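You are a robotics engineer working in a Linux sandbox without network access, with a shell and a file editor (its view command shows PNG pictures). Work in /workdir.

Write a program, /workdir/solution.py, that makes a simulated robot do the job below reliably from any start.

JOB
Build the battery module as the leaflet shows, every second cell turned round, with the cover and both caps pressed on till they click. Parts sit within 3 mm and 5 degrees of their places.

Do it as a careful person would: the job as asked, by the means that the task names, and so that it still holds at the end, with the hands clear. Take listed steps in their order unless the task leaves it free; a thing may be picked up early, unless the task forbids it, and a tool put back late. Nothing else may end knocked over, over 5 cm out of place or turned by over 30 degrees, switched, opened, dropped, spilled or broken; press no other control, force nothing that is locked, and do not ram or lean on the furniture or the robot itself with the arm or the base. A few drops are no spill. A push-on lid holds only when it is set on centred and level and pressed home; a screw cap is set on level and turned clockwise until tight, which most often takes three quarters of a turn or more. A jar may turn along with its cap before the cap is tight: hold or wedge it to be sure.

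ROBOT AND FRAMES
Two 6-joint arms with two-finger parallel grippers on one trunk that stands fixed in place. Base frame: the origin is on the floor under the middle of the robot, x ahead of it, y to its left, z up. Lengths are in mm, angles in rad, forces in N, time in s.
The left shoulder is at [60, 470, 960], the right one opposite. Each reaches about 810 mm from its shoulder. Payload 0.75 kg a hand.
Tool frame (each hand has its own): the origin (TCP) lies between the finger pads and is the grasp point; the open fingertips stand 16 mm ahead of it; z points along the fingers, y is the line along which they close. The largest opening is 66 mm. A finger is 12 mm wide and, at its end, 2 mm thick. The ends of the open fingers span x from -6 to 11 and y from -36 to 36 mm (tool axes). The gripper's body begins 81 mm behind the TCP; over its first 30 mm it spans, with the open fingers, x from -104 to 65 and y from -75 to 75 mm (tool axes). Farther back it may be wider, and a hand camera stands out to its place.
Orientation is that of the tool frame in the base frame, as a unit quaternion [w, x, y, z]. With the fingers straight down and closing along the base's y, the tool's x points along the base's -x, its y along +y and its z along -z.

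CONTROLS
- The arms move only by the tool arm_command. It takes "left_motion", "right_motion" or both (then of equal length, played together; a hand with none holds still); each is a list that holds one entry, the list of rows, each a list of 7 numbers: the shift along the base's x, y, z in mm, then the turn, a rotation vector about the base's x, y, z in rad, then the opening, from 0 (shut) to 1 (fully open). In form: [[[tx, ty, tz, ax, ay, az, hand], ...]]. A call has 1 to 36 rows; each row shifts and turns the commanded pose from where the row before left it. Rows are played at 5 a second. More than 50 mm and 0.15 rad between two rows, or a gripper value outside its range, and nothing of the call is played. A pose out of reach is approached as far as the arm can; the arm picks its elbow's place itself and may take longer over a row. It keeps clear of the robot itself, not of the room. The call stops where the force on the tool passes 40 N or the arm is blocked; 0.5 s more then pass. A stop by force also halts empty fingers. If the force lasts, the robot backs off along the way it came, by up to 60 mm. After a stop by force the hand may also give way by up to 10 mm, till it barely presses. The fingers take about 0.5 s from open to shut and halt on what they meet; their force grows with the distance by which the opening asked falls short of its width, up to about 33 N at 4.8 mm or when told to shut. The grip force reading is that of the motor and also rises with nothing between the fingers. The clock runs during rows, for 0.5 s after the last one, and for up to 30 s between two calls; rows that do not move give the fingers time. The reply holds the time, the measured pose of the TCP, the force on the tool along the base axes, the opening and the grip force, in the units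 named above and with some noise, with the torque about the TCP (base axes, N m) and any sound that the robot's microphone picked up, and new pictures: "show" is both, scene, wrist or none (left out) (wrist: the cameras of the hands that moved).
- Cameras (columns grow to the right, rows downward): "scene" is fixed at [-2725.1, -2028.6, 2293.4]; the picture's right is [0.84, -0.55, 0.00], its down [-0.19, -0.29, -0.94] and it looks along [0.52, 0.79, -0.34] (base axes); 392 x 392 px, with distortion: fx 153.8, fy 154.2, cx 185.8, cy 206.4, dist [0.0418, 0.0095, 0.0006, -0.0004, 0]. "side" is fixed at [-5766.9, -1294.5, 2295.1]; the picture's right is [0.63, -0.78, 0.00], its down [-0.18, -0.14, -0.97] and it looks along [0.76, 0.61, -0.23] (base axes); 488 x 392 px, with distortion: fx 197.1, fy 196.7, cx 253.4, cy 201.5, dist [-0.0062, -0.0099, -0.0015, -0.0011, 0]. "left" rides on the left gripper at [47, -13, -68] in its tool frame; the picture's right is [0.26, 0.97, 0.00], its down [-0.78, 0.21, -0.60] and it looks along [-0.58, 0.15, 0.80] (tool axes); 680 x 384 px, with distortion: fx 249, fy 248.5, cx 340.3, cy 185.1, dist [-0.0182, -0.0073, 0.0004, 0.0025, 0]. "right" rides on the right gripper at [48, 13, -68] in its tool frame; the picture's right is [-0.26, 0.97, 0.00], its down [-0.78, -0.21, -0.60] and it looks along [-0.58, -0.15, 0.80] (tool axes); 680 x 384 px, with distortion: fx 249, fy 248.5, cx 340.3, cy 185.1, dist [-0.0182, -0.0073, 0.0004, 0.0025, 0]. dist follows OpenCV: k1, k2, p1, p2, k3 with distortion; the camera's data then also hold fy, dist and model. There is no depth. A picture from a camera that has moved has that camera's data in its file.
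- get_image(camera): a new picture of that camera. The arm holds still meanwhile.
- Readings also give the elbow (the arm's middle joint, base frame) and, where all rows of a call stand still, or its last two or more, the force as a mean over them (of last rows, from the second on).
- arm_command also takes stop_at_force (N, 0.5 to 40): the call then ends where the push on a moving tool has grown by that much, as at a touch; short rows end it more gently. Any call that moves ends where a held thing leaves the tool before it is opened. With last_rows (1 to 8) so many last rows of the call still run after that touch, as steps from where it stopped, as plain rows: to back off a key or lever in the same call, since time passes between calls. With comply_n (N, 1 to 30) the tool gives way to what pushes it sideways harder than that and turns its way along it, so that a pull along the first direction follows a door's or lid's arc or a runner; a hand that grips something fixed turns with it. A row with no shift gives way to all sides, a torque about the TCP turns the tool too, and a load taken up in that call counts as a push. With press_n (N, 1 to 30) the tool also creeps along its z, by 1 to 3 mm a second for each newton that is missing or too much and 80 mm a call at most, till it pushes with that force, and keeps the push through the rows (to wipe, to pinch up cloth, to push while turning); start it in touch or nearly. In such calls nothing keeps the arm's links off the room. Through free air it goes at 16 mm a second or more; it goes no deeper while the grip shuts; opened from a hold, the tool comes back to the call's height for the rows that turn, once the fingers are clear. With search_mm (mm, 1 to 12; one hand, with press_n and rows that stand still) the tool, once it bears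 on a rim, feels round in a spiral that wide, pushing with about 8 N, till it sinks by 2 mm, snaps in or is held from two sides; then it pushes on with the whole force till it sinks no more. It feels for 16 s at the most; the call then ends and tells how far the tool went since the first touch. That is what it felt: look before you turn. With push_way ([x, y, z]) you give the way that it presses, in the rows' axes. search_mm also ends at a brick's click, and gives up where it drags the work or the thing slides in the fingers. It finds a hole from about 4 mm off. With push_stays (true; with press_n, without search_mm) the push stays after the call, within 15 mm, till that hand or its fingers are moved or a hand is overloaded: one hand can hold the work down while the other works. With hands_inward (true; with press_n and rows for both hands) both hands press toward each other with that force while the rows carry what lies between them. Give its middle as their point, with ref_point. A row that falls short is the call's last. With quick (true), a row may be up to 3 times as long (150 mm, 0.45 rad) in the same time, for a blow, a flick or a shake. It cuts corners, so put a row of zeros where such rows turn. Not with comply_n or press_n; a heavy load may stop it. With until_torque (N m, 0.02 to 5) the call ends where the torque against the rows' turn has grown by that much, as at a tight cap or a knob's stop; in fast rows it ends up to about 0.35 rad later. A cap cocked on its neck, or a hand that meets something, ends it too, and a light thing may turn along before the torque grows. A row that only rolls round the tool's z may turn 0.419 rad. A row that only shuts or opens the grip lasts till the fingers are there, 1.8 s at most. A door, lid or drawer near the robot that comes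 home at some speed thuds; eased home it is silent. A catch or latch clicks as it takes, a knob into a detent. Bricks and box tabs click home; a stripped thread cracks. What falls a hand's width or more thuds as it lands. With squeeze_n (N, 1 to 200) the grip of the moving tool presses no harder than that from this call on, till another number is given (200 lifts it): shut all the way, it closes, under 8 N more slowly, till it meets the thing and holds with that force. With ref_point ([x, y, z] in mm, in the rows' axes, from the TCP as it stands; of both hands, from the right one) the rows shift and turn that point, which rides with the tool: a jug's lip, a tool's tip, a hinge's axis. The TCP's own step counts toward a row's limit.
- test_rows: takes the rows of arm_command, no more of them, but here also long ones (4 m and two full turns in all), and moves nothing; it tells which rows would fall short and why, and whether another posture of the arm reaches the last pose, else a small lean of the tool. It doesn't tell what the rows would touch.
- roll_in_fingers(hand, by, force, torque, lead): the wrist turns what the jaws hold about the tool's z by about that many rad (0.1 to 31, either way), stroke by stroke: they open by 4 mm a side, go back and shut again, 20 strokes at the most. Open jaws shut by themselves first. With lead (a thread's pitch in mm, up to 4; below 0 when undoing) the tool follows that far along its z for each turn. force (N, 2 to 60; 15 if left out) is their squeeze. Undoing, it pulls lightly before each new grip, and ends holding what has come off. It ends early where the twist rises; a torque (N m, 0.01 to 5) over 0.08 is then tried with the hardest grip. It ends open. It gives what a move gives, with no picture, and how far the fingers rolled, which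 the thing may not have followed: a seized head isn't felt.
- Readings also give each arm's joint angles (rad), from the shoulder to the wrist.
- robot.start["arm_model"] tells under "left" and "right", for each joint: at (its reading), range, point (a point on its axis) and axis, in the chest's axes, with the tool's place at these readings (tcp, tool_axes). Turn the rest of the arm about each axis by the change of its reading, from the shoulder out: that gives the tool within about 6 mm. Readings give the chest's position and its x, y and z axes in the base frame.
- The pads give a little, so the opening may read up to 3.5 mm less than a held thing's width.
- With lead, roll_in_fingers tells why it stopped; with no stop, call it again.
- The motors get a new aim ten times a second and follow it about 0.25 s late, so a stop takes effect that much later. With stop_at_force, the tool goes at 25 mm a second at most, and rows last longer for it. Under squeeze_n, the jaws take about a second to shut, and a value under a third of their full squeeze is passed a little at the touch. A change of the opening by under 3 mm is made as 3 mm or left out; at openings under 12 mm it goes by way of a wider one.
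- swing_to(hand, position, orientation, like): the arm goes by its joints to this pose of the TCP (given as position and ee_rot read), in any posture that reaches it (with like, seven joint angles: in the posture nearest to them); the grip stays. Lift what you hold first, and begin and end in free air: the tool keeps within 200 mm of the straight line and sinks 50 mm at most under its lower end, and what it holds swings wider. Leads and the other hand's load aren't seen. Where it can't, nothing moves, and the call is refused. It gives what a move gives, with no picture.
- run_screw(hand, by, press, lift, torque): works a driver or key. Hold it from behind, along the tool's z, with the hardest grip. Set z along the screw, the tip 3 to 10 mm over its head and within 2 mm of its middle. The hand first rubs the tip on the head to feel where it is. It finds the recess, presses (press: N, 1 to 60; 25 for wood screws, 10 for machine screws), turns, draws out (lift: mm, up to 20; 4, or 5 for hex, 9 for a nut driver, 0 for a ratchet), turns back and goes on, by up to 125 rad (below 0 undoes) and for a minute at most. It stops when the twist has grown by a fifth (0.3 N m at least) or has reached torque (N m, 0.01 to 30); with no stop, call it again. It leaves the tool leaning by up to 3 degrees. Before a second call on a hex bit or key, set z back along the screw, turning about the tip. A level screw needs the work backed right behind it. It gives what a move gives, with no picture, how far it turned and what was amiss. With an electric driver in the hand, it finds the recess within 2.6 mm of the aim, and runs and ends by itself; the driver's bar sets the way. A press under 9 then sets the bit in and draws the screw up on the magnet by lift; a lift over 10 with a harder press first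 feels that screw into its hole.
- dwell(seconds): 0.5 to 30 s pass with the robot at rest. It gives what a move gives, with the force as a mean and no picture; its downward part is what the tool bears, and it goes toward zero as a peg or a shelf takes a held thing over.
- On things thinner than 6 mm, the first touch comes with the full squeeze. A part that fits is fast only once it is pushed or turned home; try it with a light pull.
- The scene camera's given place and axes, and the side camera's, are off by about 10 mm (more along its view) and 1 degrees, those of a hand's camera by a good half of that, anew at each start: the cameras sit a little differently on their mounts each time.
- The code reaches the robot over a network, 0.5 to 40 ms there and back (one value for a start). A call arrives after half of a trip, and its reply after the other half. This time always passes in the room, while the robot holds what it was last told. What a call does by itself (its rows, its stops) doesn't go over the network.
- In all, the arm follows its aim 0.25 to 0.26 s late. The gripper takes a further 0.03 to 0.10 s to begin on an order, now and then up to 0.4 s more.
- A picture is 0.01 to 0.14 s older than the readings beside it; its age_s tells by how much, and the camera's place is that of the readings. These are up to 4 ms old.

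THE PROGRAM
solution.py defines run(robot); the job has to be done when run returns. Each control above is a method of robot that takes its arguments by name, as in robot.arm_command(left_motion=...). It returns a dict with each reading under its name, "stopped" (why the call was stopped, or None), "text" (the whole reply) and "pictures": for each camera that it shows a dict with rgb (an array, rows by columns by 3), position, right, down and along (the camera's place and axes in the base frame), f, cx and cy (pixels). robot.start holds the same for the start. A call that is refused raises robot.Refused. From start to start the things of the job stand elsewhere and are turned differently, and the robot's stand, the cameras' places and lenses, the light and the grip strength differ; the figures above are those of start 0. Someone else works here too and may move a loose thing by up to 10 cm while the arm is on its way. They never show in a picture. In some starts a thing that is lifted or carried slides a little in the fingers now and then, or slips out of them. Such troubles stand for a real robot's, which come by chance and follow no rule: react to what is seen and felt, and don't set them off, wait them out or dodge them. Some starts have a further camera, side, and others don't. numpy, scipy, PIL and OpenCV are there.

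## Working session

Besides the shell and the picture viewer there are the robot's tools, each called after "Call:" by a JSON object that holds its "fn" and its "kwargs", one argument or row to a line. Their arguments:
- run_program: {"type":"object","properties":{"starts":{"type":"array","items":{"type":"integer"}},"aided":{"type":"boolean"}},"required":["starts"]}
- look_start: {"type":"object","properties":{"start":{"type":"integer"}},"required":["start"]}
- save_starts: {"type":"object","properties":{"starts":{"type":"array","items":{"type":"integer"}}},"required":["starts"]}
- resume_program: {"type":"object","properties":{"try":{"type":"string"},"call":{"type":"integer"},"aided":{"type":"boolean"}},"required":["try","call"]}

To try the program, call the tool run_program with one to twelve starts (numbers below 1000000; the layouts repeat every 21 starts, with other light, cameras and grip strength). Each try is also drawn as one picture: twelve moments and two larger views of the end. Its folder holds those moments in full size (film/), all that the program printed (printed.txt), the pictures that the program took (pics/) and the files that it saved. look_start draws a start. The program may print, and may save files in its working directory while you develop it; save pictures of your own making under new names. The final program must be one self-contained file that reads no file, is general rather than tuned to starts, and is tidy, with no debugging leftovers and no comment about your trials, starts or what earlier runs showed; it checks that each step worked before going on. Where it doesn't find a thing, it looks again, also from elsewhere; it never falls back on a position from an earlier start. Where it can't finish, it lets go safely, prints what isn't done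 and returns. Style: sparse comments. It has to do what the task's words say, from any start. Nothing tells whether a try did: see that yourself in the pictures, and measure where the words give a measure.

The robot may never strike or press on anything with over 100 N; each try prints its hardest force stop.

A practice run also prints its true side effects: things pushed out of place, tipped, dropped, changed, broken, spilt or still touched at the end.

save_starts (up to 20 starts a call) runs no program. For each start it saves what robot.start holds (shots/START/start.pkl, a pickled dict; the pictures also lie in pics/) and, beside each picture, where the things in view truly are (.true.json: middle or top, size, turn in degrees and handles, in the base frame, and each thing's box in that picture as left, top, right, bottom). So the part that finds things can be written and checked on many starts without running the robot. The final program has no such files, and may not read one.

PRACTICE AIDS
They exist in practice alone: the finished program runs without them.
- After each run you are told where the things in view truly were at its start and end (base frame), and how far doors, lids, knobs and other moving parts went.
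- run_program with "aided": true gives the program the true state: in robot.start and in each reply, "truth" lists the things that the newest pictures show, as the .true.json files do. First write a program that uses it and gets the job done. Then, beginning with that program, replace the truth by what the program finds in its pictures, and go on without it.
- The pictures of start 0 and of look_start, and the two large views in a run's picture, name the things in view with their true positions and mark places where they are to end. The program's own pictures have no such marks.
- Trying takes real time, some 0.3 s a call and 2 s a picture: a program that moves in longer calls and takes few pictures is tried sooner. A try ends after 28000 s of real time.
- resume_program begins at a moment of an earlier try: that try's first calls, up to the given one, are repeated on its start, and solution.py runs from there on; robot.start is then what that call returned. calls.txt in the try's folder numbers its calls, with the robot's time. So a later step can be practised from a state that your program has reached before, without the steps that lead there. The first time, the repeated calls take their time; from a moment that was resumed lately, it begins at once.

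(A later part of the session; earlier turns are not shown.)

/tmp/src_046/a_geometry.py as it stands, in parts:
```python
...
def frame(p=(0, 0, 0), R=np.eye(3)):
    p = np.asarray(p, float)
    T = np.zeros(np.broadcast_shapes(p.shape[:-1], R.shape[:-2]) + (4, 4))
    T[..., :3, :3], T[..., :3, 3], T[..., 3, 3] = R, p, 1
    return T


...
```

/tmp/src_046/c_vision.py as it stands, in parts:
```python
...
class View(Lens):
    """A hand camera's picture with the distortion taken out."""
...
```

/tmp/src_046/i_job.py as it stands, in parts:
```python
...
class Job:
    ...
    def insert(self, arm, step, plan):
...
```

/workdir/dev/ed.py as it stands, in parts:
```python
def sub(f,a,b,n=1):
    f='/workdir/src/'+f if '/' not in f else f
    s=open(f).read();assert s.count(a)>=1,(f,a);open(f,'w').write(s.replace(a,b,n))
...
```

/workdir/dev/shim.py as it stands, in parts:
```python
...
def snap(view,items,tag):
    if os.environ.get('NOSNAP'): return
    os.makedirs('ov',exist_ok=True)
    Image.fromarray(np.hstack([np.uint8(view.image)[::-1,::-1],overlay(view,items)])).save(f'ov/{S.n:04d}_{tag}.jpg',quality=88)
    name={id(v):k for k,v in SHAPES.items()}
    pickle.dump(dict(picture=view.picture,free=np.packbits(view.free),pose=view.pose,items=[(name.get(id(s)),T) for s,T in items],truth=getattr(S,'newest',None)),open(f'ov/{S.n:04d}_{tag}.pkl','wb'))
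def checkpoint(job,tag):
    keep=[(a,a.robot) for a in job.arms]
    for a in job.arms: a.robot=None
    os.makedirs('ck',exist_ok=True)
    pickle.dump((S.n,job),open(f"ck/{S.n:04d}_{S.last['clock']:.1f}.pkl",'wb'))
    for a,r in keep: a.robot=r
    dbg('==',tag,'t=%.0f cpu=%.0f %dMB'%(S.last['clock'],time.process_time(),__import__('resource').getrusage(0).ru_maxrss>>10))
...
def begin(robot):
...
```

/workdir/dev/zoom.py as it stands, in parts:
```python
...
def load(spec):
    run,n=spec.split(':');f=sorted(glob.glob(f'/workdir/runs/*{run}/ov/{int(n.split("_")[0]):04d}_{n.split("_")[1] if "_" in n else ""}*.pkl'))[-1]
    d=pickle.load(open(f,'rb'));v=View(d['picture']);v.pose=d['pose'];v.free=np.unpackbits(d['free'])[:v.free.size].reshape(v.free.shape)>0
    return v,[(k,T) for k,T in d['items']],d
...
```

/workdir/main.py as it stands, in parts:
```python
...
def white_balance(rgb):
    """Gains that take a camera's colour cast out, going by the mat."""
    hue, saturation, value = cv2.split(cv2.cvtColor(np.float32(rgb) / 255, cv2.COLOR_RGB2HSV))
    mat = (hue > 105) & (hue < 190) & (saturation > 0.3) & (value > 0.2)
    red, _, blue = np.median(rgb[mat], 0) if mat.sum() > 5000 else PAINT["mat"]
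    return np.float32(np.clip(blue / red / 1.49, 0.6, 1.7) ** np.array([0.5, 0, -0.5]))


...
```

Call:
{"fn": "run_program", "kwargs": {
  "starts": [2107,5014,5028,2031,2032,2033,2035,2036],
  "aided": true
}}

```text
start 2107: the program crashed; ended at 0 s after 0 calls; force stops 0; side effects: none; picture: runs/049_start2107/film.png
truly, at the start (base frame, mm): slim prismatic cell middle [607.0, -171.0, 795.0], turned 125.0 degrees; slim prismatic cell middle [475.0, -2.0, 795.0], turned -68.0 degrees; slim prismatic cell middle [532.0, 97.0, 795.0], turned -163.0 degrees; slim prismatic cell middle [358.0, 110.0, 795.0], turned -114.0 degrees; cell separator middle [430.0, -389.0, 792.0], turned -111.0 degrees; push-on link middle [272.0, -323.0, 748.0], turned 166.0 degrees; cell separator middle [409.0, -445.0, 792.0], turned -111.0 degrees; push-on link middle [302.0, -240.0, 748.0], turned -130.0 degrees; cell separator middle [388.0, -502.0, 792.0], turned -111.0 degrees; push-on link middle [557.0, -314.0, 748.0], turned -24.0 degrees; module cover middle [582.0, -525.0, 765.0], turned -50.0 degrees; black terminal cap middle [389.0, 268.0, 751.0], turned -88.0 degrees; red terminal cap middle [599.0, 173.0, 751.0], turned -92.0 degrees; module case middle [455.0, -200.0, 798.0], turned -90.0 degrees; separator stand middle [409.0, -445.0, 755.0], turned -111.0 degrees
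truly, at the end (base frame, mm): slim prismatic cell middle [607.0, -171.0, 795.0], turned 125.0 degrees; slim prismatic cell middle [475.0, -2.0, 795.0], turned -68.0 degrees; slim prismatic cell middle [532.0, 97.0, 795.0], turned -163.0 degrees; slim prismatic cell middle [358.0, 110.0, 795.0], turned -114.0 degrees; cell separator middle [430.0, -389.0, 792.0], turned -111.0 degrees; push-on link middle [272.0, -323.0, 748.0], turned 166.0 degrees; cell separator middle [409.0, -445.0, 792.0], turned -111.0 degrees; push-on link middle [302.0, -240.0, 748.0], turned -130.0 degrees; cell separator middle [388.0, -502.0, 792.0], turned -111.0 degrees; push-on link middle [557.0, -314.0, 748.0], turned -24.0 degrees; module cover middle [582.0, -525.0, 765.0], turned -50.0 degrees; black terminal cap middle [389.0, 268.0, 751.0], turned -88.0 degrees; red terminal cap middle [599.0, 173.0, 751.0], turned -92.0 degrees; module case middle [455.0, -200.0, 798.0], turned -90.0 degrees; separator stand middle [409.0, -445.0, 755.0], turned -111.0 degrees
Traceback (most recent call last):
  File "solution.py", line 5, in run
    job,S,resumed=begin(robot)
                  ~~~~~^^^^^^^
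  File "/workdir/dev/shim.py", line 80, in begin
    return Job(S),S,False
           ~~~^^^
  File "/workdir/main.py", line 1825, in __init__
    self.arms = [Arm(robot, side) for side in SHOULDER]
                 ~~~^^^^^^^^^^^^^
  File "/workdir/main.py", line 796, in __init__
    view = View(robot.start["pictures"][side], self.gains)
TypeError: _init() takes 2 positional arguments but 3 were given

start 5014: the program crashed; ended at 0 s after 0 calls; force stops 0; side effects: none; picture: runs/049_start5014/film.png
truly, at the start (base frame, mm): slim prismatic cell middle [440.0, -217.0, 795.0], turned 42.0 degrees; slim prismatic cell middle [689.0, 106.0, 795.0], turned -46.0 degrees; slim prismatic cell middle [460.0, 203.0, 795.0], turned 5.0 degrees; slim prismatic cell middle [510.0, 412.0, 795.0], turned -65.0 degrees; cell separator middle [612.0, -187.0, 792.0], turned -119.0 degrees; push-on link middle [414.0, -311.0, 748.0], turned -135.0 degrees; cell separator middle [582.0, -239.0, 792.0], turned -119.0 degrees; cell separator middle [553.0, -291.0, 792.0], turned -119.0 degrees; push-on link middle [553.0, -403.0, 748.0], turned 86.0 degrees; module cover middle [774.0, -341.0, 765.0], turned 160.0 degrees; black terminal cap middle [528.0, 288.0, 751.0], turned -136.0 degrees; red terminal cap middle [609.0, 490.0, 751.0], turned -148.0 degrees; module case middle [555.0, 0.0, 798.0], turned -90.0 degrees; separator stand middle [582.0, -239.0, 755.0], turned -119.0 degrees
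truly, at the end (base frame, mm): slim prismatic cell middle [440.0, -217.0, 795.0], turned 42.0 degrees; slim prismatic cell middle [689.0, 106.0, 795.0], turned -46.0 degrees; slim prismatic cell middle [460.0, 203.0, 795.0], turned 5.0 degrees; slim prismatic cell middle [510.0, 412.0, 795.0], turned -65.0 degrees; cell separator middle [612.0, -187.0, 792.0], turned -119.0 degrees; push-on link middle [414.0, -311.0, 748.0], turned -135.0 degrees; cell separator middle [582.0, -239.0, 792.0], turned -119.0 degrees; cell separator middle [553.0, -291.0, 792.0], turned -119.0 degrees; push-on link middle [553.0, -403.0, 748.0], turned 86.0 degrees; module cover middle [774.0, -341.0, 765.0], turned 160.0 degrees; black terminal cap middle [528.0, 288.0, 751.0], turned -136.0 degrees; red terminal cap middle [609.0, 490.0, 751.0], turned -148.0 degrees; module case middle [555.0, 0.0, 798.0], turned -90.0 degrees; separator stand middle [582.0, -239.0, 755.0], turned -119.0 degrees
Traceback (most recent call last):
  File "solution.py", line 5, in run
    job,S,resumed=begin(robot)
                  ~~~~~^^^^^^^
  File "/workdir/dev/shim.py", line 80, in begin
    return Job(S),S,False
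           ~~~^^^
  File "/workdir/main.py", line 1825, in __init__
    self.arms = [Arm(robot, side) for side in SHOULDER]
                 ~~~^^^^^^^^^^^^^
  File "/workdir/main.py", line 796, in __init__
    view = View(robot.start["pictures"][side], self.gains)
TypeError: _init() takes 2 positional arguments but 3 were given

start 5028: the program crashed; ended at 0 s after 0 calls; force stops 0; side effects: none; picture: runs/049_start5028/film.png
truly, at the start (base frame, mm): slim prismatic cell middle [387.0, -185.0, 795.0], turned -148.0 degrees; slim prismatic cell middle [660.0, 72.0, 795.0], turned -156.0 degrees; slim prismatic cell middle [412.0, 144.0, 795.0], turned -114.0 degrees; slim prismatic cell middle [541.0, 115.0, 795.0], turned -76.0 degrees; cell separator middle [509.0, -339.0, 792.0], turned -66.0 degrees; push-on link middle [686.0, -457.0, 748.0], turned -176.0 degrees; cell separator middle [534.0, -394.0, 792.0], turned -66.0 degrees; push-on link middle [749.0, -333.0, 748.0], turned -86.0 degrees; cell separator middle [558.0, -449.0, 792.0], turned -66.0 degrees; push-on link middle [668.0, -212.0, 748.0], turned -75.0 degrees; module cover middle [601.0, -647.0, 765.0], turned 105.0 degrees; black terminal cap middle [634.0, 217.0, 751.0], turned -141.0 degrees; module case middle [555.0, -150.0, 798.0], turned -90.0 degrees
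truly, at the end (base frame, mm): slim prismatic cell middle [387.0, -185.0, 795.0], turned -148.0 degrees; slim prismatic cell middle [660.0, 72.0, 795.0], turned -156.0 degrees; slim prismatic cell middle [412.0, 144.0, 795.0], turned -114.0 degrees; slim prismatic cell middle [541.0, 115.0, 795.0], turned -76.0 degrees; cell separator middle [509.0, -339.0, 792.0], turned -66.0 degrees; push-on link middle [686.0, -457.0, 748.0], turned -176.0 degrees; cell separator middle [534.0, -394.0, 792.0], turned -66.0 degrees; push-on link middle [749.0, -333.0, 748.0], turned -86.0 degrees; cell separator middle [558.0, -449.0, 792.0], turned -66.0 degrees; push-on link middle [668.0, -212.0, 748.0], turned -75.0 degrees; module cover middle [601.0, -647.0, 765.0], turned 105.0 degrees; black terminal cap middle [634.0, 217.0, 751.0], turned -141.0 degrees; module case middle [555.0, -150.0, 798.0], turned -90.0 degrees
Traceback (most recent call last):
  File "solution.py", line 5, in run
    job,S,resumed=begin(robot)
                  ~~~~~^^^^^^^
  File "/workdir/dev/shim.py", line 80, in begin
    return Job(S),S,False
           ~~~^^^
  File "/workdir/main.py", line 1825, in __init__
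    self.arms = [Arm(robot, side) for side in SHOULDER]
                 ~~~^^^^^^^^^^^^^
  File "/workdir/main.py", line 796, in __init__
    view = View(robot.start["pictures"][side], self.gains)
TypeError: _init() takes 2 positional arguments but 3 were given

start 2031: the program crashed; ended at 0 s after 0 calls; force stops 0; side effects: none; picture: runs/049_start2031/film.png
truly, at the start (base frame, mm): slim prismatic cell middle [328.0, -27.0, 795.0], turned -104.0 degrees; slim prismatic cell middle [596.0, 173.0, 795.0], turned -166.0 degrees; slim prismatic cell middle [350.0, 152.0, 795.0], turned 177.0 degrees; slim prismatic cell middle [653.0, 388.0, 795.0], turned -140.0 degrees; cell separator middle [429.0, -204.0, 792.0], turned -98.0 degrees; push-on link middle [234.0, -189.0, 748.0], turned -57.0 degrees; cell separator middle [421.0, -263.0, 792.0], turned -98.0 degrees; push-on link middle [331.0, -159.0, 748.0], turned 81.0 degrees; cell separator middle [414.0, -323.0, 792.0], turned -98.0 degrees; push-on link middle [623.0, -462.0, 748.0], turned -178.0 degrees; module cover middle [554.0, -331.0, 765.0], turned -76.0 degrees; black terminal cap middle [579.0, 272.0, 751.0], turned 7.0 degrees; red terminal cap middle [521.0, 458.0, 751.0], turned -86.0 degrees; module case middle [455.0, -50.0, 798.0], turned -90.0 degrees; separator stand middle [421.0, -263.0, 755.0], turned -98.0 degrees
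truly, at the end (base frame, mm): slim prismatic cell middle [328.0, -27.0, 795.0], turned -104.0 degrees; slim prismatic cell middle [596.0, 173.0, 795.0], turned -166.0 degrees; slim prismatic cell middle [350.0, 152.0, 795.0], turned 177.0 degrees; slim prismatic cell middle [653.0, 388.0, 795.0], turned -140.0 degrees; cell separator middle [429.0, -204.0, 792.0], turned -98.0 degrees; push-on link middle [234.0, -189.0, 748.0], turned -57.0 degrees; cell separator middle [421.0, -263.0, 792.0], turned -98.0 degrees; push-on link middle [331.0, -159.0, 748.0], turned 81.0 degrees; cell separator middle [414.0, -323.0, 792.0], turned -98.0 degrees; push-on link middle [623.0, -462.0, 748.0], turned -178.0 degrees; module cover middle [554.0, -331.0, 765.0], turned -76.0 degrees; black terminal cap middle [579.0, 272.0, 751.0], turned 7.0 degrees; red terminal cap middle [521.0, 458.0, 751.0], turned -86.0 degrees; module case middle [455.0, -50.0, 798.0], turned -90.0 degrees; separator stand middle [421.0, -263.0, 755.0], turned -98.0 degrees
Traceback (most recent call last):
  File "solution.py", line 5, in run
    job,S,resumed=begin(robot)
                  ~~~~~^^^^^^^
  File "/workdir/dev/shim.py", line 80, in begin
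    return Job(S),S,False
           ~~~^^^
  File "/workdir/main.py", line 1825, in __init__
    self.arms = [Arm(robot, side) for side in SHOULDER]
                 ~~~^^^^^^^^^^^^^
  File "/workdir/main.py", line 796, in __init__
    view = View(robot.start["pictures"][side], self.gains)
TypeError: _init() takes 2 positional arguments but 3 were given

start 2032: the program crashed; ended at 0 s after 0 calls; force stops 0; side effects: none; picture: runs/049_start2032/film.png
truly, at the start (base frame, mm): slim prismatic cell middle [440.0, -217.0, 795.0], turned 42.0 degrees; slim prismatic cell middle [689.0, 106.0, 795.0], turned -46.0 degrees; slim prismatic cell middle [460.0, 203.0, 795.0], turned 5.0 degrees; slim prismatic cell middle [510.0, 412.0, 795.0], turned -65.0 degrees; cell separator middle [612.0, -187.0, 792.0], turned -119.0 degrees; push-on link middle [414.0, -311.0, 748.0], turned -135.0 degrees; cell separator middle [582.0, -239.0, 792.0], turned -119.0 degrees; push-on link middle [504.0, -425.0, 748.0], turned -82.0 degrees; cell separator middle [553.0, -291.0, 792.0], turned -119.0 degrees; push-on link middle [553.0, -403.0, 748.0], turned 86.0 degrees; module cover middle [774.0, -341.0, 765.0], turned 160.0 degrees; black terminal cap middle [528.0, 288.0, 751.0], turned -136.0 degrees; module case middle [555.0, 0.0, 798.0], turned -90.0 degrees
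truly, at the end (base frame, mm): slim prismatic cell middle [440.0, -217.0, 795.0], turned 42.0 degrees; slim prismatic cell middle [689.0, 106.0, 795.0], turned -46.0 degrees; slim prismatic cell middle [460.0, 203.0, 795.0], turned 5.0 degrees; slim prismatic cell middle [510.0, 412.0, 795.0], turned -65.0 degrees; cell separator middle [612.0, -187.0, 792.0], turned -119.0 degrees; push-on link middle [414.0, -311.0, 748.0], turned -135.0 degrees; cell separator middle [582.0, -239.0, 792.0], turned -119.0 degrees; push-on link middle [504.0, -425.0, 748.0], turned -82.0 degrees; cell separator middle [553.0, -291.0, 792.0], turned -119.0 degrees; push-on link middle [553.0, -403.0, 748.0], turned 86.0 degrees; module cover middle [774.0, -341.0, 765.0], turned 160.0 degrees; black terminal cap middle [528.0, 288.0, 751.0], turned -136.0 degrees; module case middle [555.0, 0.0, 798.0], turned -90.0 degrees
Traceback (most recent call last):
  File "solution.py", line 5, in run
    job,S,resumed=begin(robot)
                  ~~~~~^^^^^^^
  File "/workdir/dev/shim.py", line 80, in begin
    return Job(S),S,False
           ~~~^^^
  File "/workdir/main.py", line 1825, in __init__
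    self.arms = [Arm(robot, side) for side in SHOULDER]
                 ~~~^^^^^^^^^^^^^
  File "/workdir/main.py", line 796, in __init__
    view = View(robot.start["pictures"][side], self.gains)
TypeError: _init() takes 2 positional arguments but 3 were given

start 2033: the program crashed; ended at 0 s after 0 calls; force stops 0; side effects: none; picture: runs/049_start2033/film.png
truly, at the start (base frame, mm): slim prismatic cell middle [362.0, -89.0, 795.0], turned -100.0 degrees; slim prismatic cell middle [612.0, 126.0, 795.0], turned -84.0 degrees; slim prismatic cell middle [572.0, 268.0, 795.0], turned -110.0 degrees; slim prismatic cell middle [489.0, 330.0, 795.0], turned -96.0 degrees; cell separator middle [527.0, -189.0, 792.0], turned -62.0 degrees; push-on link middle [351.0, -421.0, 748.0], turned 111.0 degrees; cell separator middle [555.0, -242.0, 792.0], turned -62.0 degrees; push-on link middle [701.0, -364.0, 748.0], turned -58.0 degrees; cell separator middle [583.0, -295.0, 792.0], turned -62.0 degrees; push-on link middle [327.0, -232.0, 748.0], turned -80.0 degrees; module cover middle [590.0, -453.0, 765.0], turned 87.0 degrees; black terminal cap middle [642.0, 486.0, 751.0], turned 79.0 degrees; red terminal cap middle [599.0, 335.0, 751.0], turned -75.0 degrees; module case middle [505.0, 0.0, 798.0], turned -90.0 degrees; separator stand middle [555.0, -242.0, 755.0], turned -62.0 degrees
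truly, at the end (base frame, mm): slim prismatic cell middle [362.0, -89.0, 795.0], turned -100.0 degrees; slim prismatic cell middle [612.0, 126.0, 795.0], turned -84.0 degrees; slim prismatic cell middle [572.0, 268.0, 795.0], turned -110.0 degrees; slim prismatic cell middle [489.0, 330.0, 795.0], turned -96.0 degrees; cell separator middle [527.0, -189.0, 792.0], turned -62.0 degrees; push-on link middle [351.0, -421.0, 748.0], turned 111.0 degrees; cell separator middle [555.0, -242.0, 792.0], turned -62.0 degrees; push-on link middle [701.0, -364.0, 748.0], turned -58.0 degrees; cell separator middle [583.0, -295.0, 792.0], turned -62.0 degrees; push-on link middle [327.0, -232.0, 748.0], turned -80.0 degrees; module cover middle [590.0, -453.0, 765.0], turned 87.0 degrees; black terminal cap middle [642.0, 486.0, 751.0], turned 79.0 degrees; red terminal cap middle [599.0, 335.0, 751.0], turned -75.0 degrees; module case middle [505.0, 0.0, 798.0], turned -90.0 degrees; separator stand middle [555.0, -242.0, 755.0], turned -62.0 degrees
Traceback (most recent call last):
  File "solution.py", line 5, in run
    job,S,resumed=begin(robot)
                  ~~~~~^^^^^^^
  File "/workdir/dev/shim.py", line 80, in begin
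    return Job(S),S,False
           ~~~^^^
  File "/workdir/main.py", line 1825, in __init__
    self.arms = [Arm(robot, side) for side in SHOULDER]
                 ~~~^^^^^^^^^^^^^
  File "/workdir/main.py", line 796, in __init__
    view = View(robot.start["pictures"][side], self.gains)
TypeError: _init() takes 2 positional arguments but 3 were given

start 2035: the program crashed; ended at 0 s after 0 calls; force stops 0; side effects: none; picture: runs/049_start2035/film.png
truly, at the start (base frame, mm): slim prismatic cell middle [361.0, -75.0, 795.0], turned -92.0 degrees; slim prismatic cell middle [449.0, 76.0, 795.0], turned 7.0 degrees; slim prismatic cell middle [546.0, 105.0, 795.0], turned -116.0 degrees; slim prismatic cell middle [475.0, 374.0, 795.0], turned 168.0 degrees; cell separator middle [555.0, -242.0, 792.0], turned -72.0 degrees; push-on link middle [688.0, -277.0, 748.0], turned -131.0 degrees; cell separator middle [574.0, -299.0, 792.0], turned -72.0 degrees; push-on link middle [430.0, -344.0, 748.0], turned -82.0 degrees; cell separator middle [593.0, -356.0, 792.0], turned -72.0 degrees; push-on link middle [679.0, -456.0, 748.0], turned -98.0 degrees; module cover middle [352.0, -178.0, 765.0], turned -175.0 degrees; black terminal cap middle [688.0, 250.0, 751.0], turned 153.0 degrees; red terminal cap middle [543.0, 397.0, 751.0], turned -50.0 degrees; module case middle [555.0, -100.0, 798.0], turned -90.0 degrees; separator stand middle [574.0, -299.0, 755.0], turned -72.0 degrees
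truly, at the end (base frame, mm): slim prismatic cell middle [361.0, -75.0, 795.0], turned -92.0 degrees; slim prismatic cell middle [449.0, 76.0, 795.0], turned 7.0 degrees; slim prismatic cell middle [546.0, 105.0, 795.0], turned -116.0 degrees; slim prismatic cell middle [475.0, 374.0, 795.0], turned 168.0 degrees; cell separator middle [555.0, -242.0, 792.0], turned -72.0 degrees; push-on link middle [688.0, -277.0, 748.0], turned -131.0 degrees; cell separator middle [574.0, -299.0, 792.0], turned -72.0 degrees; push-on link middle [430.0, -344.0, 748.0], turned -82.0 degrees; cell separator middle [593.0, -356.0, 792.0], turned -72.0 degrees; push-on link middle [679.0, -456.0, 748.0], turned -98.0 degrees; module cover middle [352.0, -178.0, 765.0], turned -175.0 degrees; black terminal cap middle [688.0, 250.0, 751.0], turned 153.0 degrees; red terminal cap middle [543.0, 397.0, 751.0], turned -50.0 degrees; module case middle [555.0, -100.0, 798.0], turned -90.0 degrees; separator stand middle [574.0, -299.0, 755.0], turned -72.0 degrees
Traceback (most recent call last):
  File "solution.py", line 5, in run
    job,S,resumed=begin(robot)
                  ~~~~~^^^^^^^
  File "/workdir/dev/shim.py", line 80, in begin
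    return Job(S),S,False
           ~~~^^^
  File "/workdir/main.py", line 1825, in __init__
    self.arms = [Arm(robot, side) for side in SHOULDER]
                 ~~~^^^^^^^^^^^^^
  File "/workdir/main.py", line 796, in __init__
    view = View(robot.start["pictures"][side], self.gains)
TypeError: _init() takes 2 positional arguments but 3 were given

start 2036: the program crashed; ended at 0 s after 0 calls; force stops 0; side effects: none; picture: runs/049_start2036/film.png
truly, at the start (base frame, mm): slim prismatic cell middle [662.0, -144.0, 795.0], turned -9.0 degrees; slim prismatic cell middle [487.0, 97.0, 795.0], turned -87.0 degrees; slim prismatic cell middle [381.0, 63.0, 795.0], turned -85.0 degrees; slim prismatic cell middle [562.0, 406.0, 795.0], turned 167.0 degrees; cell separator middle [518.0, -258.0, 792.0], turned -121.0 degrees; push-on link middle [662.0, -431.0, 748.0], turned 166.0 degrees; cell separator middle [487.0, -310.0, 792.0], turned -121.0 degrees; push-on link middle [373.0, -561.0, 748.0], turned -102.0 degrees; cell separator middle [456.0, -361.0, 792.0], turned -121.0 degrees; push-on link middle [548.0, -482.0, 748.0], turned 91.0 degrees; module cover middle [668.0, -300.0, 765.0], turned 65.0 degrees; black terminal cap middle [498.0, 187.0, 751.0], turned -63.0 degrees; red terminal cap middle [556.0, 310.0, 751.0], turned -40.0 degrees; separator stand middle [487.0, -310.0, 755.0], turned -121.0 degrees; module case middle [555.0, -100.0, 798.0], turned -90.0 degrees
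truly, at the end (base frame, mm): slim prismatic cell middle [662.0, -144.0, 795.0], turned -9.0 degrees; slim prismatic cell middle [487.0, 97.0, 795.0], turned -87.0 degrees; slim prismatic cell middle [381.0, 63.0, 795.0], turned -85.0 degrees; slim prismatic cell middle [562.0, 406.0, 795.0], turned 167.0 degrees; cell separator middle [518.0, -258.0, 792.0], turned -121.0 degrees; push-on link middle [662.0, -431.0, 748.0], turned 166.0 degrees; cell separator middle [487.0, -310.0, 792.0], turned -121.0 degrees; push-on link middle [373.0, -561.0, 748.0], turned -102.0 degrees; cell separator middle [456.0, -361.0, 792.0], turned -121.0 degrees; push-on link middle [548.0, -482.0, 748.0], turned 91.0 degrees; module cover middle [668.0, -300.0, 765.0], turned 65.0 degrees; black terminal cap middle [498.0, 187.0, 751.0], turned -63.0 degrees; red terminal cap middle [556.0, 310.0, 751.0], turned -40.0 degrees; separator stand middle [487.0, -310.0, 755.0], turned -121.0 degrees; module case middle [555.0, -100.0, 798.0], turned -90.0 degrees
Traceback (most recent call last):
  File "solution.py", line 5, in run
    job,S,resumed=begin(robot)
                  ~~~~~^^^^^^^
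  File "/workdir/dev/shim.py", line 80, in begin
    return Job(S),S,False
           ~~~^^^
  File "/workdir/main.py", line 1825, in __init__
    self.arms = [Arm(robot, side) for side in SHOULDER]
                 ~~~^^^^^^^^^^^^^
  File "/workdir/main.py", line 796, in __init__
    view = View(robot.start["pictures"][side], self.gains)
TypeError: _init() takes 2 positional arguments but 3 were given
```

```bash
cd /workdir; cat dev/shim.py; ls runs | tail -12
```

```text
"""dev harness: logs calls, pickles checkpoints, saves overlays"""
import sys,pickle,time,os,re,glob,traceback,copy
os.environ.setdefault('OPENBLAS_NUM_THREADS','1')
sys.path.insert(0,'/workdir');sys.path.insert(0,'/workdir/dev')
import main
from main import *
from data import overlay,tpose,KIND
from PIL import Image
cv2.setNumThreads(1)
np.set_printoptions(precision=2,suppress=True,linewidth=220)
class Spy:
    def __init__(s,robot,n=0):
        s.r=robot;s.start=robot.start;s.n=n;s.Refused=robot.Refused;s.last=robot.start;s.newest=robot.start.get('truth')
    def __getattr__(s,k):
        f=getattr(s.r,k)
        def g(**kw):
            s.n+=1;r=f(**kw)
            if 'clock' in r: s.last=r
            t=r.get('text','')
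            odd=[l for l in t.split('\n') if not re.match(r'(clock|left|right|chest|head|pictures|truth|stops so far|$)',l)]
            if odd or r.get('stopped'): dbg('  #',k,' | '.join(odd)[:170])
            with open('trace.pkl','ab') as fh: pickle.dump((s.n,k,kw,{a:b for a,b in r.items() if a not in('pictures','truth')},TRACE.pop('aims',None)),fh)
            if 'truth' in r and r.get('pictures'): s.newest=r['truth']
            return r
        return g
S=None;LOG=None;TRACE={}
main.TRACE=TRACE
def fmt(x):
    if isinstance(x,np.ndarray) and x.shape==(6,): return '[%.1f %.1f %.1f | %.1f %.1f %.1f]'%(*x[:3],*np.degrees(x[3:]))
    if isinstance(x,np.ndarray): return '('+' '.join('%.1f'%v for v in x.ravel())+')'
    if isinstance(x,float): return '%.2f'%x
    if isinstance(x,tuple): return ' '.join(map(fmt,x))
    return str(x)
def dbg(*a):
    LOG.write(f"{S.n} "+' '.join(map(fmt,a))+'\n');LOG.flush()
def snap(view,items,tag):
    if os.environ.get('NOSNAP'): return
    os.makedirs('ov',exist_ok=True)
    Image.fromarray(np.hstack([np.uint8(view.image)[::-1,::-1],overlay(view,items)])).save(f'ov/{S.n:04d}_{tag}.jpg',quality=88)
    name={id(v):k for k,v in SHAPES.items()}
    pickle.dump(dict(picture=view.picture,free=np.packbits(view.free),pose=view.pose,items=[(name.get(id(s)),T) for s,T in items],truth=getattr(S,'newest',None)),open(f'ov/{S.n:04d}_{tag}.pkl','wb'))
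def checkpoint(job,tag):
    keep=[(a,a.robot) for a in job.arms]
    for a in job.arms: a.robot=None
    os.makedirs('ck',exist_ok=True)
    pickle.dump((S.n,job),open(f"ck/{S.n:04d}_{S.last['clock']:.1f}.pkl",'wb'))
    for a,r in keep: a.robot=r
    dbg('==',tag,'t=%.0f cpu=%.0f %dMB'%(S.last['clock'],time.process_time(),__import__('resource').getrusage(0).ru_maxrss>>10))
_vi=View.__init__
def _init(s,p): _vi(s,p);s.picture=p
View.__init__=_init
def true(step):
    """true pose of the step's part relative to its place"""
    tr=[tpose(t) for t in getattr(S,'newest',None) or [] if t['name'] in KIND]
    case=[T for k,T in tr if k=='case'];mine=[T for k,T in tr if k==step.kind]
    if not case or not mine: return '-'
    G=planar(*case[0][:3,3])@step.pose;T=min(mine,key=lambda T:norm((T-G)[:3,3]))
    return 'true',(T-G)[:3,3]
main.dbg,main.snap,main.checkpoint,main.true=dbg,snap,checkpoint,true
def begin(robot):
    global S,LOG
    LOG=open('log.txt','w');S=Spy(robot)
    if robot.start['clock']>1:
        st=os.getcwd().split('_start')[-1].split('_')[0]
        c=sorted(glob.glob(f"/workdir/runs/*_start{st}/ck/*_{robot.start['clock']:.1f}.pkl"))
        assert c,('no checkpoint',robot.start['clock'])
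        S.n,job=pickle.load(open(c[0],'rb'))
        for a in job.arms:
            a.robot=S
            a.__dict__.pop('weight',None);a.__dict__.setdefault('strength',STRENGTH)
            if a.held: a.held.shape=SHAPES[a.held.kind];a.held.weight=WEIGHT.get(a.held.kind,0.)
        job.__dict__.setdefault('eyes',[]);job.world.__dict__.setdefault('fallen',set())
        for a in job.arms: a.held and a.held.__dict__.setdefault('setbacks',0)
        for t in job.world.things: t.__dict__.setdefault('stray',False);t.__dict__.setdefault('spotted',0);t.__dict__.setdefault('start',None)
        fresh={s.name:s for s in leaflet_steps()}
        for s in job.steps: fresh[s.name].__dict__.update({k:v for k,v in s.__dict__.items() if k in KEEP})
        job.steps=list(fresh.values())
        for t in job.world.things: t.shape=SHAPES[t.kind];t.loose&=t.kind!='case'
        return job,S,True
    return Job(S),S,False
KEEP=('thing','done')
045_start2111
045_start2112
045_start2113
045_start2114
049_start2031
049_start2032
049_start2033
049_start2035
049_start2036
049_start2107
049_start5014
049_start5028
```

```bash
cd /workdir; grep -n "gains" src/*.py; sed -i 's/^def _init(s,p): _vi(s,p);s.picture=p/def _init(s,p,gains=None):\n    gains=p.get("gains",np.ones(3)) if gains is None else gains\n    _vi(s,p,gains);s.picture=dict(p,gains=gains)/' dev/shim.py; grep -n "View" dev/data.py dev/zoom.py dev/fake.py | head
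```

```text
src/c_vision.py:121:    def __init__(self, picture, gains=1):
src/c_vision.py:126:        self.image = np.clip(self.image * gains, 0, 255)
src/c_vision.py:178:        """How many pixels speak against a separator at this pose."""
src/e_arm.py:15:    With the arm nearly straight, the friction of shoulder and elbow turning against each other
src/e_arm.py:42:        self.gains = white_balance(robot.start["pictures"][side]["rgb"])
src/e_arm.py:43:        view = View(robot.start["pictures"][side], self.gains)
src/e_arm.py:84:        view = View(self.reply["pictures"][self.side], self.gains)
src/f_world.py:170:        """Checks the known things against a picture, and searches it for those that are lacking."""
dev/data.py:26:    arm=job.arms['right' in path.split('/')[-1]];v=View(picture(path));v.free&=v.outside_fingers(arm.mount,66)
dev/zoom.py:6:    d=pickle.load(open(f,'rb'));v=View(d['picture']);v.pose=d['pose'];v.free=np.unpackbits(d['free'])[:v.free.size].reshape(v.free.shape)>0
```

```bash
cd /workdir; sed -i "s/v=View(d\['picture'\]);/v=View(d['picture'],d['picture'].get('gains',1));/" dev/zoom.py; cat > /tmp/t_shim.py <<'E'
import sys,os,pickle
os.makedirs('/tmp/x_start1',exist_ok=True);os.chdir('/tmp/x_start1')
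sys.path.insert(0,'/workdir/dev')
from shim import *
class R:
    Refused=RuntimeError
    start=pickle.load(open('/workdir/shots/5014/start.pkl','rb'))
job,S,_=begin(R())
print([a.gains for a in job.arms])
v=View(R.start['pictures']['left'],job.arms[0].gains);v.pose=frame();snap(v,[],'x');checkpoint(job,'x');print('ok')
E
python3 /tmp/t_shim.py; sed -n 1,175p src/c_vision.py
```

```text
[array([1.06, 1.  , 0.95], dtype=float32), array([1., 1., 1.], dtype=float32)]
ok
# ---------------------------------------------------------------- pictures

GREEN, BLUE, RED, ORANGE, YELLOW, DARK, GREY, WHITE = range(8)
SUITS = np.zeros((len(PAINTS), 8))
for paints, hues in (("mat", {GREEN: 1}), ("blue", {BLUE: 1}), ("red", {RED: 1}), ("yellow", {YELLOW: 1}),
                     ("wood orange copper", {ORANGE: 1}), ("black ring hole", {DARK: 1, GREY: 0.4}),
                     ("white", {WHITE: 1, GREY: 0.5}), ("vent steel case floor", {GREY: 1, WHITE: 0.7, DARK: 0.6}),
                     ("cover handle", {GREY: 1, DARK: 0.9}), ("pit", dict.fromkeys(range(8), 0.8))):
    SUITS[np.ix_([PAINTS.index(paint) for paint in paints.split()], list(hues))] = list(hues.values())


def white_balance(rgb):
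    """Gains that take a camera's colour cast out, going by the mat."""
    hue, saturation, value = cv2.split(cv2.cvtColor(np.float32(rgb) / 255, cv2.COLOR_RGB2HSV))
    mat = (hue > 105) & (hue < 190) & (saturation > 0.3) & (value > 0.2)
    red, _, blue = np.median(rgb[mat], 0) if mat.sum() > 5000 else PAINT["mat"]
    return np.float32(np.clip(blue / red / 1.49, 0.6, 1.7) ** np.array([0.5, 0, -0.5]))


def classify(image, free):
    hue, saturation, value = cv2.split(cv2.cvtColor(image / 255, cv2.COLOR_RGB2HSV))
    tinted = saturation * value > 0.055
    mat = tinted & (hue > 120) & (hue < 178) & (saturation > 0.28)
    level = np.median(value[mat & free]) if (mat & free).sum() > 1500 else 0.53
    strong = tinted & (saturation > np.where(value > 0.85, 0.28, 0.4))
    return np.uint8(np.select(
        [mat & (value > 0.42 * level), strong & (hue > 190) & (hue < 240), strong & ((hue < 13) | (hue > 335)), strong & (hue < 39),
         strong & (hue < 72), value < 0.58 * level, value < min(1.35 * level, 0.88)], range(7), WHITE))


def sample(image, u):
    u = u.astype(np.float32)
    return cv2.remap(image, u[..., 0], u[..., 1], cv2.INTER_LINEAR, borderMode=cv2.BORDER_REPLICATE)


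def detail(image, mask, blur):
    """What is left of an image when its local mean within the mask is taken off."""
    total, count = (cv2.GaussianBlur(np.float32(a), (0, 0), blur) for a in (image * mask, mask))
    return image - total / np.maximum(count, 1e-3)


class Lens:
    def __init__(self, fx, fy, cx, cy, width, height):
        self.focal, self.centre, self.size = np.array([fx, fy]), np.array([cx, cy]), np.array([width, height])

    def pixel(self, P):
        return self.focal * P[..., :2] / np.maximum(P[..., 2:], 5) + self.centre

    def ray(self, u):
        return np.concatenate([(u - self.centre) / self.focal, np.ones(u.shape[:-1] + (1,))], -1)

    def shift(self, P, n):
        """Pixels that the points P move along n for a small shift and turn in the camera frame."""
        a = n * self.focal / P[:, 2:]
        a = np.c_[a, -(a * P[:, :2]).sum(1) / P[:, 2]]
        return np.c_[a, np.cross(P, a)]

    def window(self, shape, T, pad):
        P = apply(T, shape.vertices)
        u = self.pixel(P)
        low = np.clip(np.floor(u.min(0)) - pad, 0, self.size).astype(int)
        high = np.clip(np.ceil(u.max(0)) + pad, 0, self.size).astype(int)
        return (low, high) if (high - low).min() > 12 and P[:, 2].max() > 20 else None

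    def outside_fingers(self, mount, width):
        covered = np.zeros(self.size[::-1], np.uint8)
        blade = np.vstack([FINGER.reshape(-1, 3), (20, 5, -40)])
        for s, P in itertools.product((1, -1), (blade, KNUCKLE)):
            u = self.pixel(apply(inv(mount), (P + (0, width / 2, 0)) * (1, s, 1)))
            cv2.fillConvexPoly(covered, cv2.convexHull(np.rint(u).astype(np.int32)), 1)
        return cv2.dilate(covered, np.ones((5, 5), np.uint8)) == 0

    def draw(self, items, low, high, fine=2):
        """Draws (shape, pose in the camera frame) pairs: inverse depth, a face per pixel, and the faces."""
        us, vs = (np.float32(a - 0.5 + (np.arange((b - a) * fine) + 0.5) / fine) for a, b in zip(low, high))
        depth, index = np.zeros((len(vs), len(us)), np.float32), np.zeros((len(vs), len(us)), np.int16)
        faces = [(-1, 0, 0.0, 0.0, 0.0)]
        for owner, (shape, T) in enumerate(items):
            V, N = apply(T, shape.vertices), shape.normals @ T[:3, :3].T
            U = self.pixel(V)
            if (U.max(0) < low).any() or (U.min(0) > high).any():
                continue
            offset = (N * V[shape.cuts[:-1]]).sum(1)
            for i in np.flatnonzero(offset < -1e-3):
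                P, u = V[shape.cuts[i]:shape.cuts[i + 1]], U[shape.cuts[i]:shape.cuts[i + 1]]
                if P[:, 2].min() < 8:
                    u = self.pixel(cut_near(P, 8))
                    if len(u) < 3:
                        continue
                (a0, b0), (a1, b1) = u.min(0), u.max(0)
                (a0, a1), (b0, b1) = us.searchsorted((a0, a1)), vs.searchsorted((b0, b1))
                if a0 >= a1 or b0 >= b1:
                    continue
                X, Y, e = us[a0:a1], vs[b0:b1, None], np.concatenate([u[1:], u[:1]]) - u
                cross = u[:, 0] + (Y - u[:, 1]) * (e[:, 0] / np.where(e[:, 1] == 0, 1, e[:, 1]))
                left = np.where(e[:, 1] > 1e-9, cross, -np.inf).max(1, keepdims=True)
                right = np.where(e[:, 1] < -1e-9, cross, np.inf).min(1, keepdims=True)
                n = N[i] / offset[i]
                z = (np.float32((X - self.centre[0]) * n[0] / self.focal[0])
                     + np.float32((Y - self.centre[1]) * n[1] / self.focal[1] + n[2]))
                front = (X >= left) & (X < right) & (z > depth[b0:b1, a0:a1])
                np.copyto(depth[b0:b1, a0:a1], z, where=front)
                index[b0:b1, a0:a1][front] = len(faces)
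                faces.append((owner, shape.paints[i], *N[i]))
        return depth, index, np.array(faces)


def cut_near(P, near):
    kept = []
    for a, b in zip(P, np.roll(P, -1, 0)):
        if a[2] >= near:
            kept.append(a)
        if (a[2] >= near) != (b[2] >= near):
            kept.append(a + (b - a) * (near - a[2]) / (b[2] - a[2]))
    return np.reshape(kept, (-1, 3))


class View(Lens):
    """A hand camera's picture with the distortion taken out."""

    def __init__(self, picture, gains=1):
        super().__init__(picture["f"], picture["fy"], picture["cx"], picture["cy"], *picture["rgb"].shape[1::-1])
        K = np.array([[self.focal[0], 0, self.centre[0]], [0, self.focal[1], self.centre[1]], [0, 0, 1]])
        x, y = cv2.initUndistortRectifyMap(K, np.array(picture["dist"], float), None, K, self.size.tolist(), cv2.CV_32FC1)
        self.image = cv2.remap(np.float32(picture["rgb"]), x, y, cv2.INTER_CUBIC, borderMode=cv2.BORDER_REPLICATE)
        self.image = np.clip(self.image * gains, 0, 255)
        self.free = (x > 1) & (x < self.size[0] - 2) & (y > 1) & (y < self.size[1] - 2)
        U, _, V = np.linalg.svd(np.array([picture["right"], picture["down"], picture["along"]]).T)
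        self.read = frame(picture["position"], U @ V)
        self.smooth = {blur: cv2.GaussianBlur(self.image, (0, 0), blur) for blur in (0.6, 1.1)}
        self.hues, self.pose, self.measured = classify(self.smooth[0.6], self.free), None, {}

    def agreement(self, items):
        """Shares of the first item: in plain view, coloured as drawn, and showing the bare mat."""
        shape, T = items[0]
        window = self.window(shape, T, 0)
        if window is None:
            return 0.0, 0.0, 0.0
        low, high = window
        _, index, faces = self.draw(items, low, high, 1)
        area = np.s_[low[1]:high[1], low[0]:high[0]]
        own = (faces[index, 0] == 0) & self.free[area]
        if own.sum() < 40:
            return 0.0, 0.0, 0.0
        whole = cv2.contourArea(cv2.convexHull(np.float32(self.pixel(apply(T, shape.vertices)))))
        hues, core = self.hues[area][own], cv2.erode(np.uint8(own), np.ones((5, 5), np.uint8))[own]
        bare = core @ (1.0 * (hues == GREEN)) / (core.sum() + 30.0)
        return own.sum() / min(whole, max(own.sum(), 15000)), SUITS[faces[index[own], 1].astype(int), hues].mean(), bare

    def favour(self, items):
        """By how many pixels the first item suits the picture better as it is than turned round."""
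        (shape, T), suits = items[0], []
        low, high = self.window(shape, T, 6)
        area = np.s_[low[1]:high[1], low[0]:high[0]]
        for pose in (T, T @ HALF_TURN):
            _, index, faces = self.draw([(shape, pose)] + items[1:], low, high, 1)
            suits.append(SUITS[faces[index, 1].astype(int), self.hues[area]] * (faces[index, 0] == 0))
        return (suits[0] - suits[1])[self.free[area]].sum()

    def unlikeness(self, items, low, high):
        """How badly the first item's outline, shading and hollows explain this window of the picture."""
        (shape, T), area = items[0], np.s_[low[1]:high[1], low[0]:high[0]]
        depth, index, faces = self.draw(items, low, high)
        own, normals, z = faces[index, 0] == 0, faces[index, 2:], 1 / np.maximum(depth, 1e-3)
        hollow = np.clip(detail(z, own, 5 * self.focal[0] / T[2, 3]), 0, 2)
        layers = np.dstack([own, normals, np.maximum(normals @ self.pose[2, :3], 0), hollow]) * own[..., None]
        layers = cv2.GaussianBlur(cv2.resize(np.float32(layers), (high - low).tolist(), interpolation=cv2.INTER_AREA), (0, 0), 0.8)
        free = self.free[area] & (cv2.dilate(np.uint8(faces[index[::2, ::2], 0] > 0), np.ones((3, 3))) == 0)
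        coloured, core = SUITS[shape.paints[0], self.hues[area]] > 0.3, free & (layers[..., 0] > 0.99)
        if core.sum() < 30:
            return 3.0
        shown = detail(np.log(self.smooth[0.6][area][..., 0] + 5), core, 2.5)[core]
        drawn = np.transpose([detail(layer, core, 2.5)[core] for layer in cv2.split(layers)[1:]])
        left = shown - drawn @ np.linalg.lstsq(drawn, shown, rcond=1e-3)[0]
        return left.var() / (shown.var() + 1e-9) + (np.abs(layers[..., 0] - coloured) > 0.75)[free].sum() / (coloured[free].sum() + 1)
```

```bash
cd /workdir; cat > /tmp/t_ex.py <<'E'
import sys,os,pickle,glob
sys.path.insert(0,'/workdir');sys.path.insert(0,'/workdir/dev')
from main import *
from PIL import Image
pal=np.uint8([(0,160,0),(0,0,255),(255,0,0),(255,140,0),(255,255,0),(0,0,0),(128,128,128),(255,255,255)])
rows=[]
for f in sorted(glob.glob('/workdir/shots/50*/start.pkl')):
    st=pickle.load(open(f,'rb'))
    for s in ('left','right'):
        p=st['pictures'][s];v=View(p,white_balance(p['rgb']))
        rows.append(((p['rgb'][...,1]>=252).mean(),np.median(p['rgb'].max(2)),f.split('/')[-2],s,v))
rows.sort(key=lambda r:-r[0]);print([(round(r[0],2),r[1],r[2],r[3]) for r in rows[:8]],len(rows))
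Image.fromarray(cv2.resize(np.vstack([np.hstack([np.uint8(r[4].image)[::-1,::-1],pal[r[4].hues][::-1,::-1]]) for r in rows[:3]]),None,fx=.6,fy=.6,interpolation=cv2.INTER_AREA)).save('/tmp/m.png')
E
python3 /tmp/t_ex.py
```

```text
[(np.float64(0.58), np.float64(254.0), '5014', 'right'), (np.float64(0.12), np.float64(157.0), '5013', 'left'), (np.float64(0.11), np.float64(162.0), '5053', 'right'), (np.float64(0.1), np.float64(173.0), '5027', 'right'), (np.float64(0.1), np.float64(177.0), '5043', 'right'), (np.float64(0.09), np.float64(168.0), '5008', 'left'), (np.float64(0.09), np.float64(155.0), '5021', 'left'), (np.float64(0.09), np.float64(158.0), '5031', 'right')] 118
```

View /tmp/m.png

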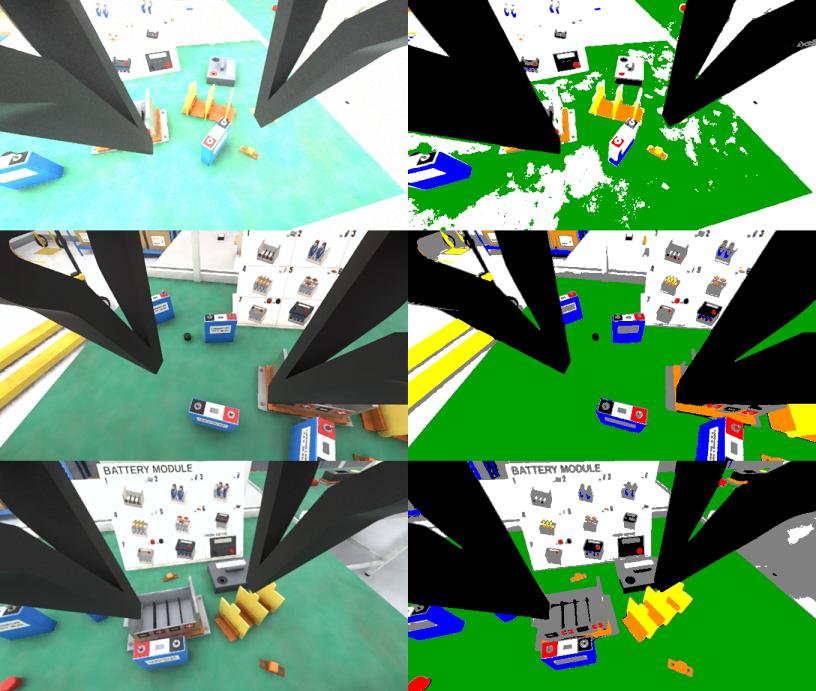

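```bash
cd /workdir/dev; python3 - <<'E'
from ed import *
sub('c_vision.py','''    strong = tinted''','''    if level > 0.9:  # overexposed
        mat = tinted & (hue > 120) & (hue < 186) & (saturation > 0.13)
    strong = tinted''')
E
python3 build.py; python3 /tmp/t_ex.py >/dev/null; python3 /tmp/t_shim.py; cd ..; rm -rf runs/049_*; rm -rf /tmp/src_046; cp -r src /tmp/src_050
```

```text
[array([1.06, 1.  , 0.95], dtype=float32), array([1., 1., 1.], dtype=float32)]
ok
```

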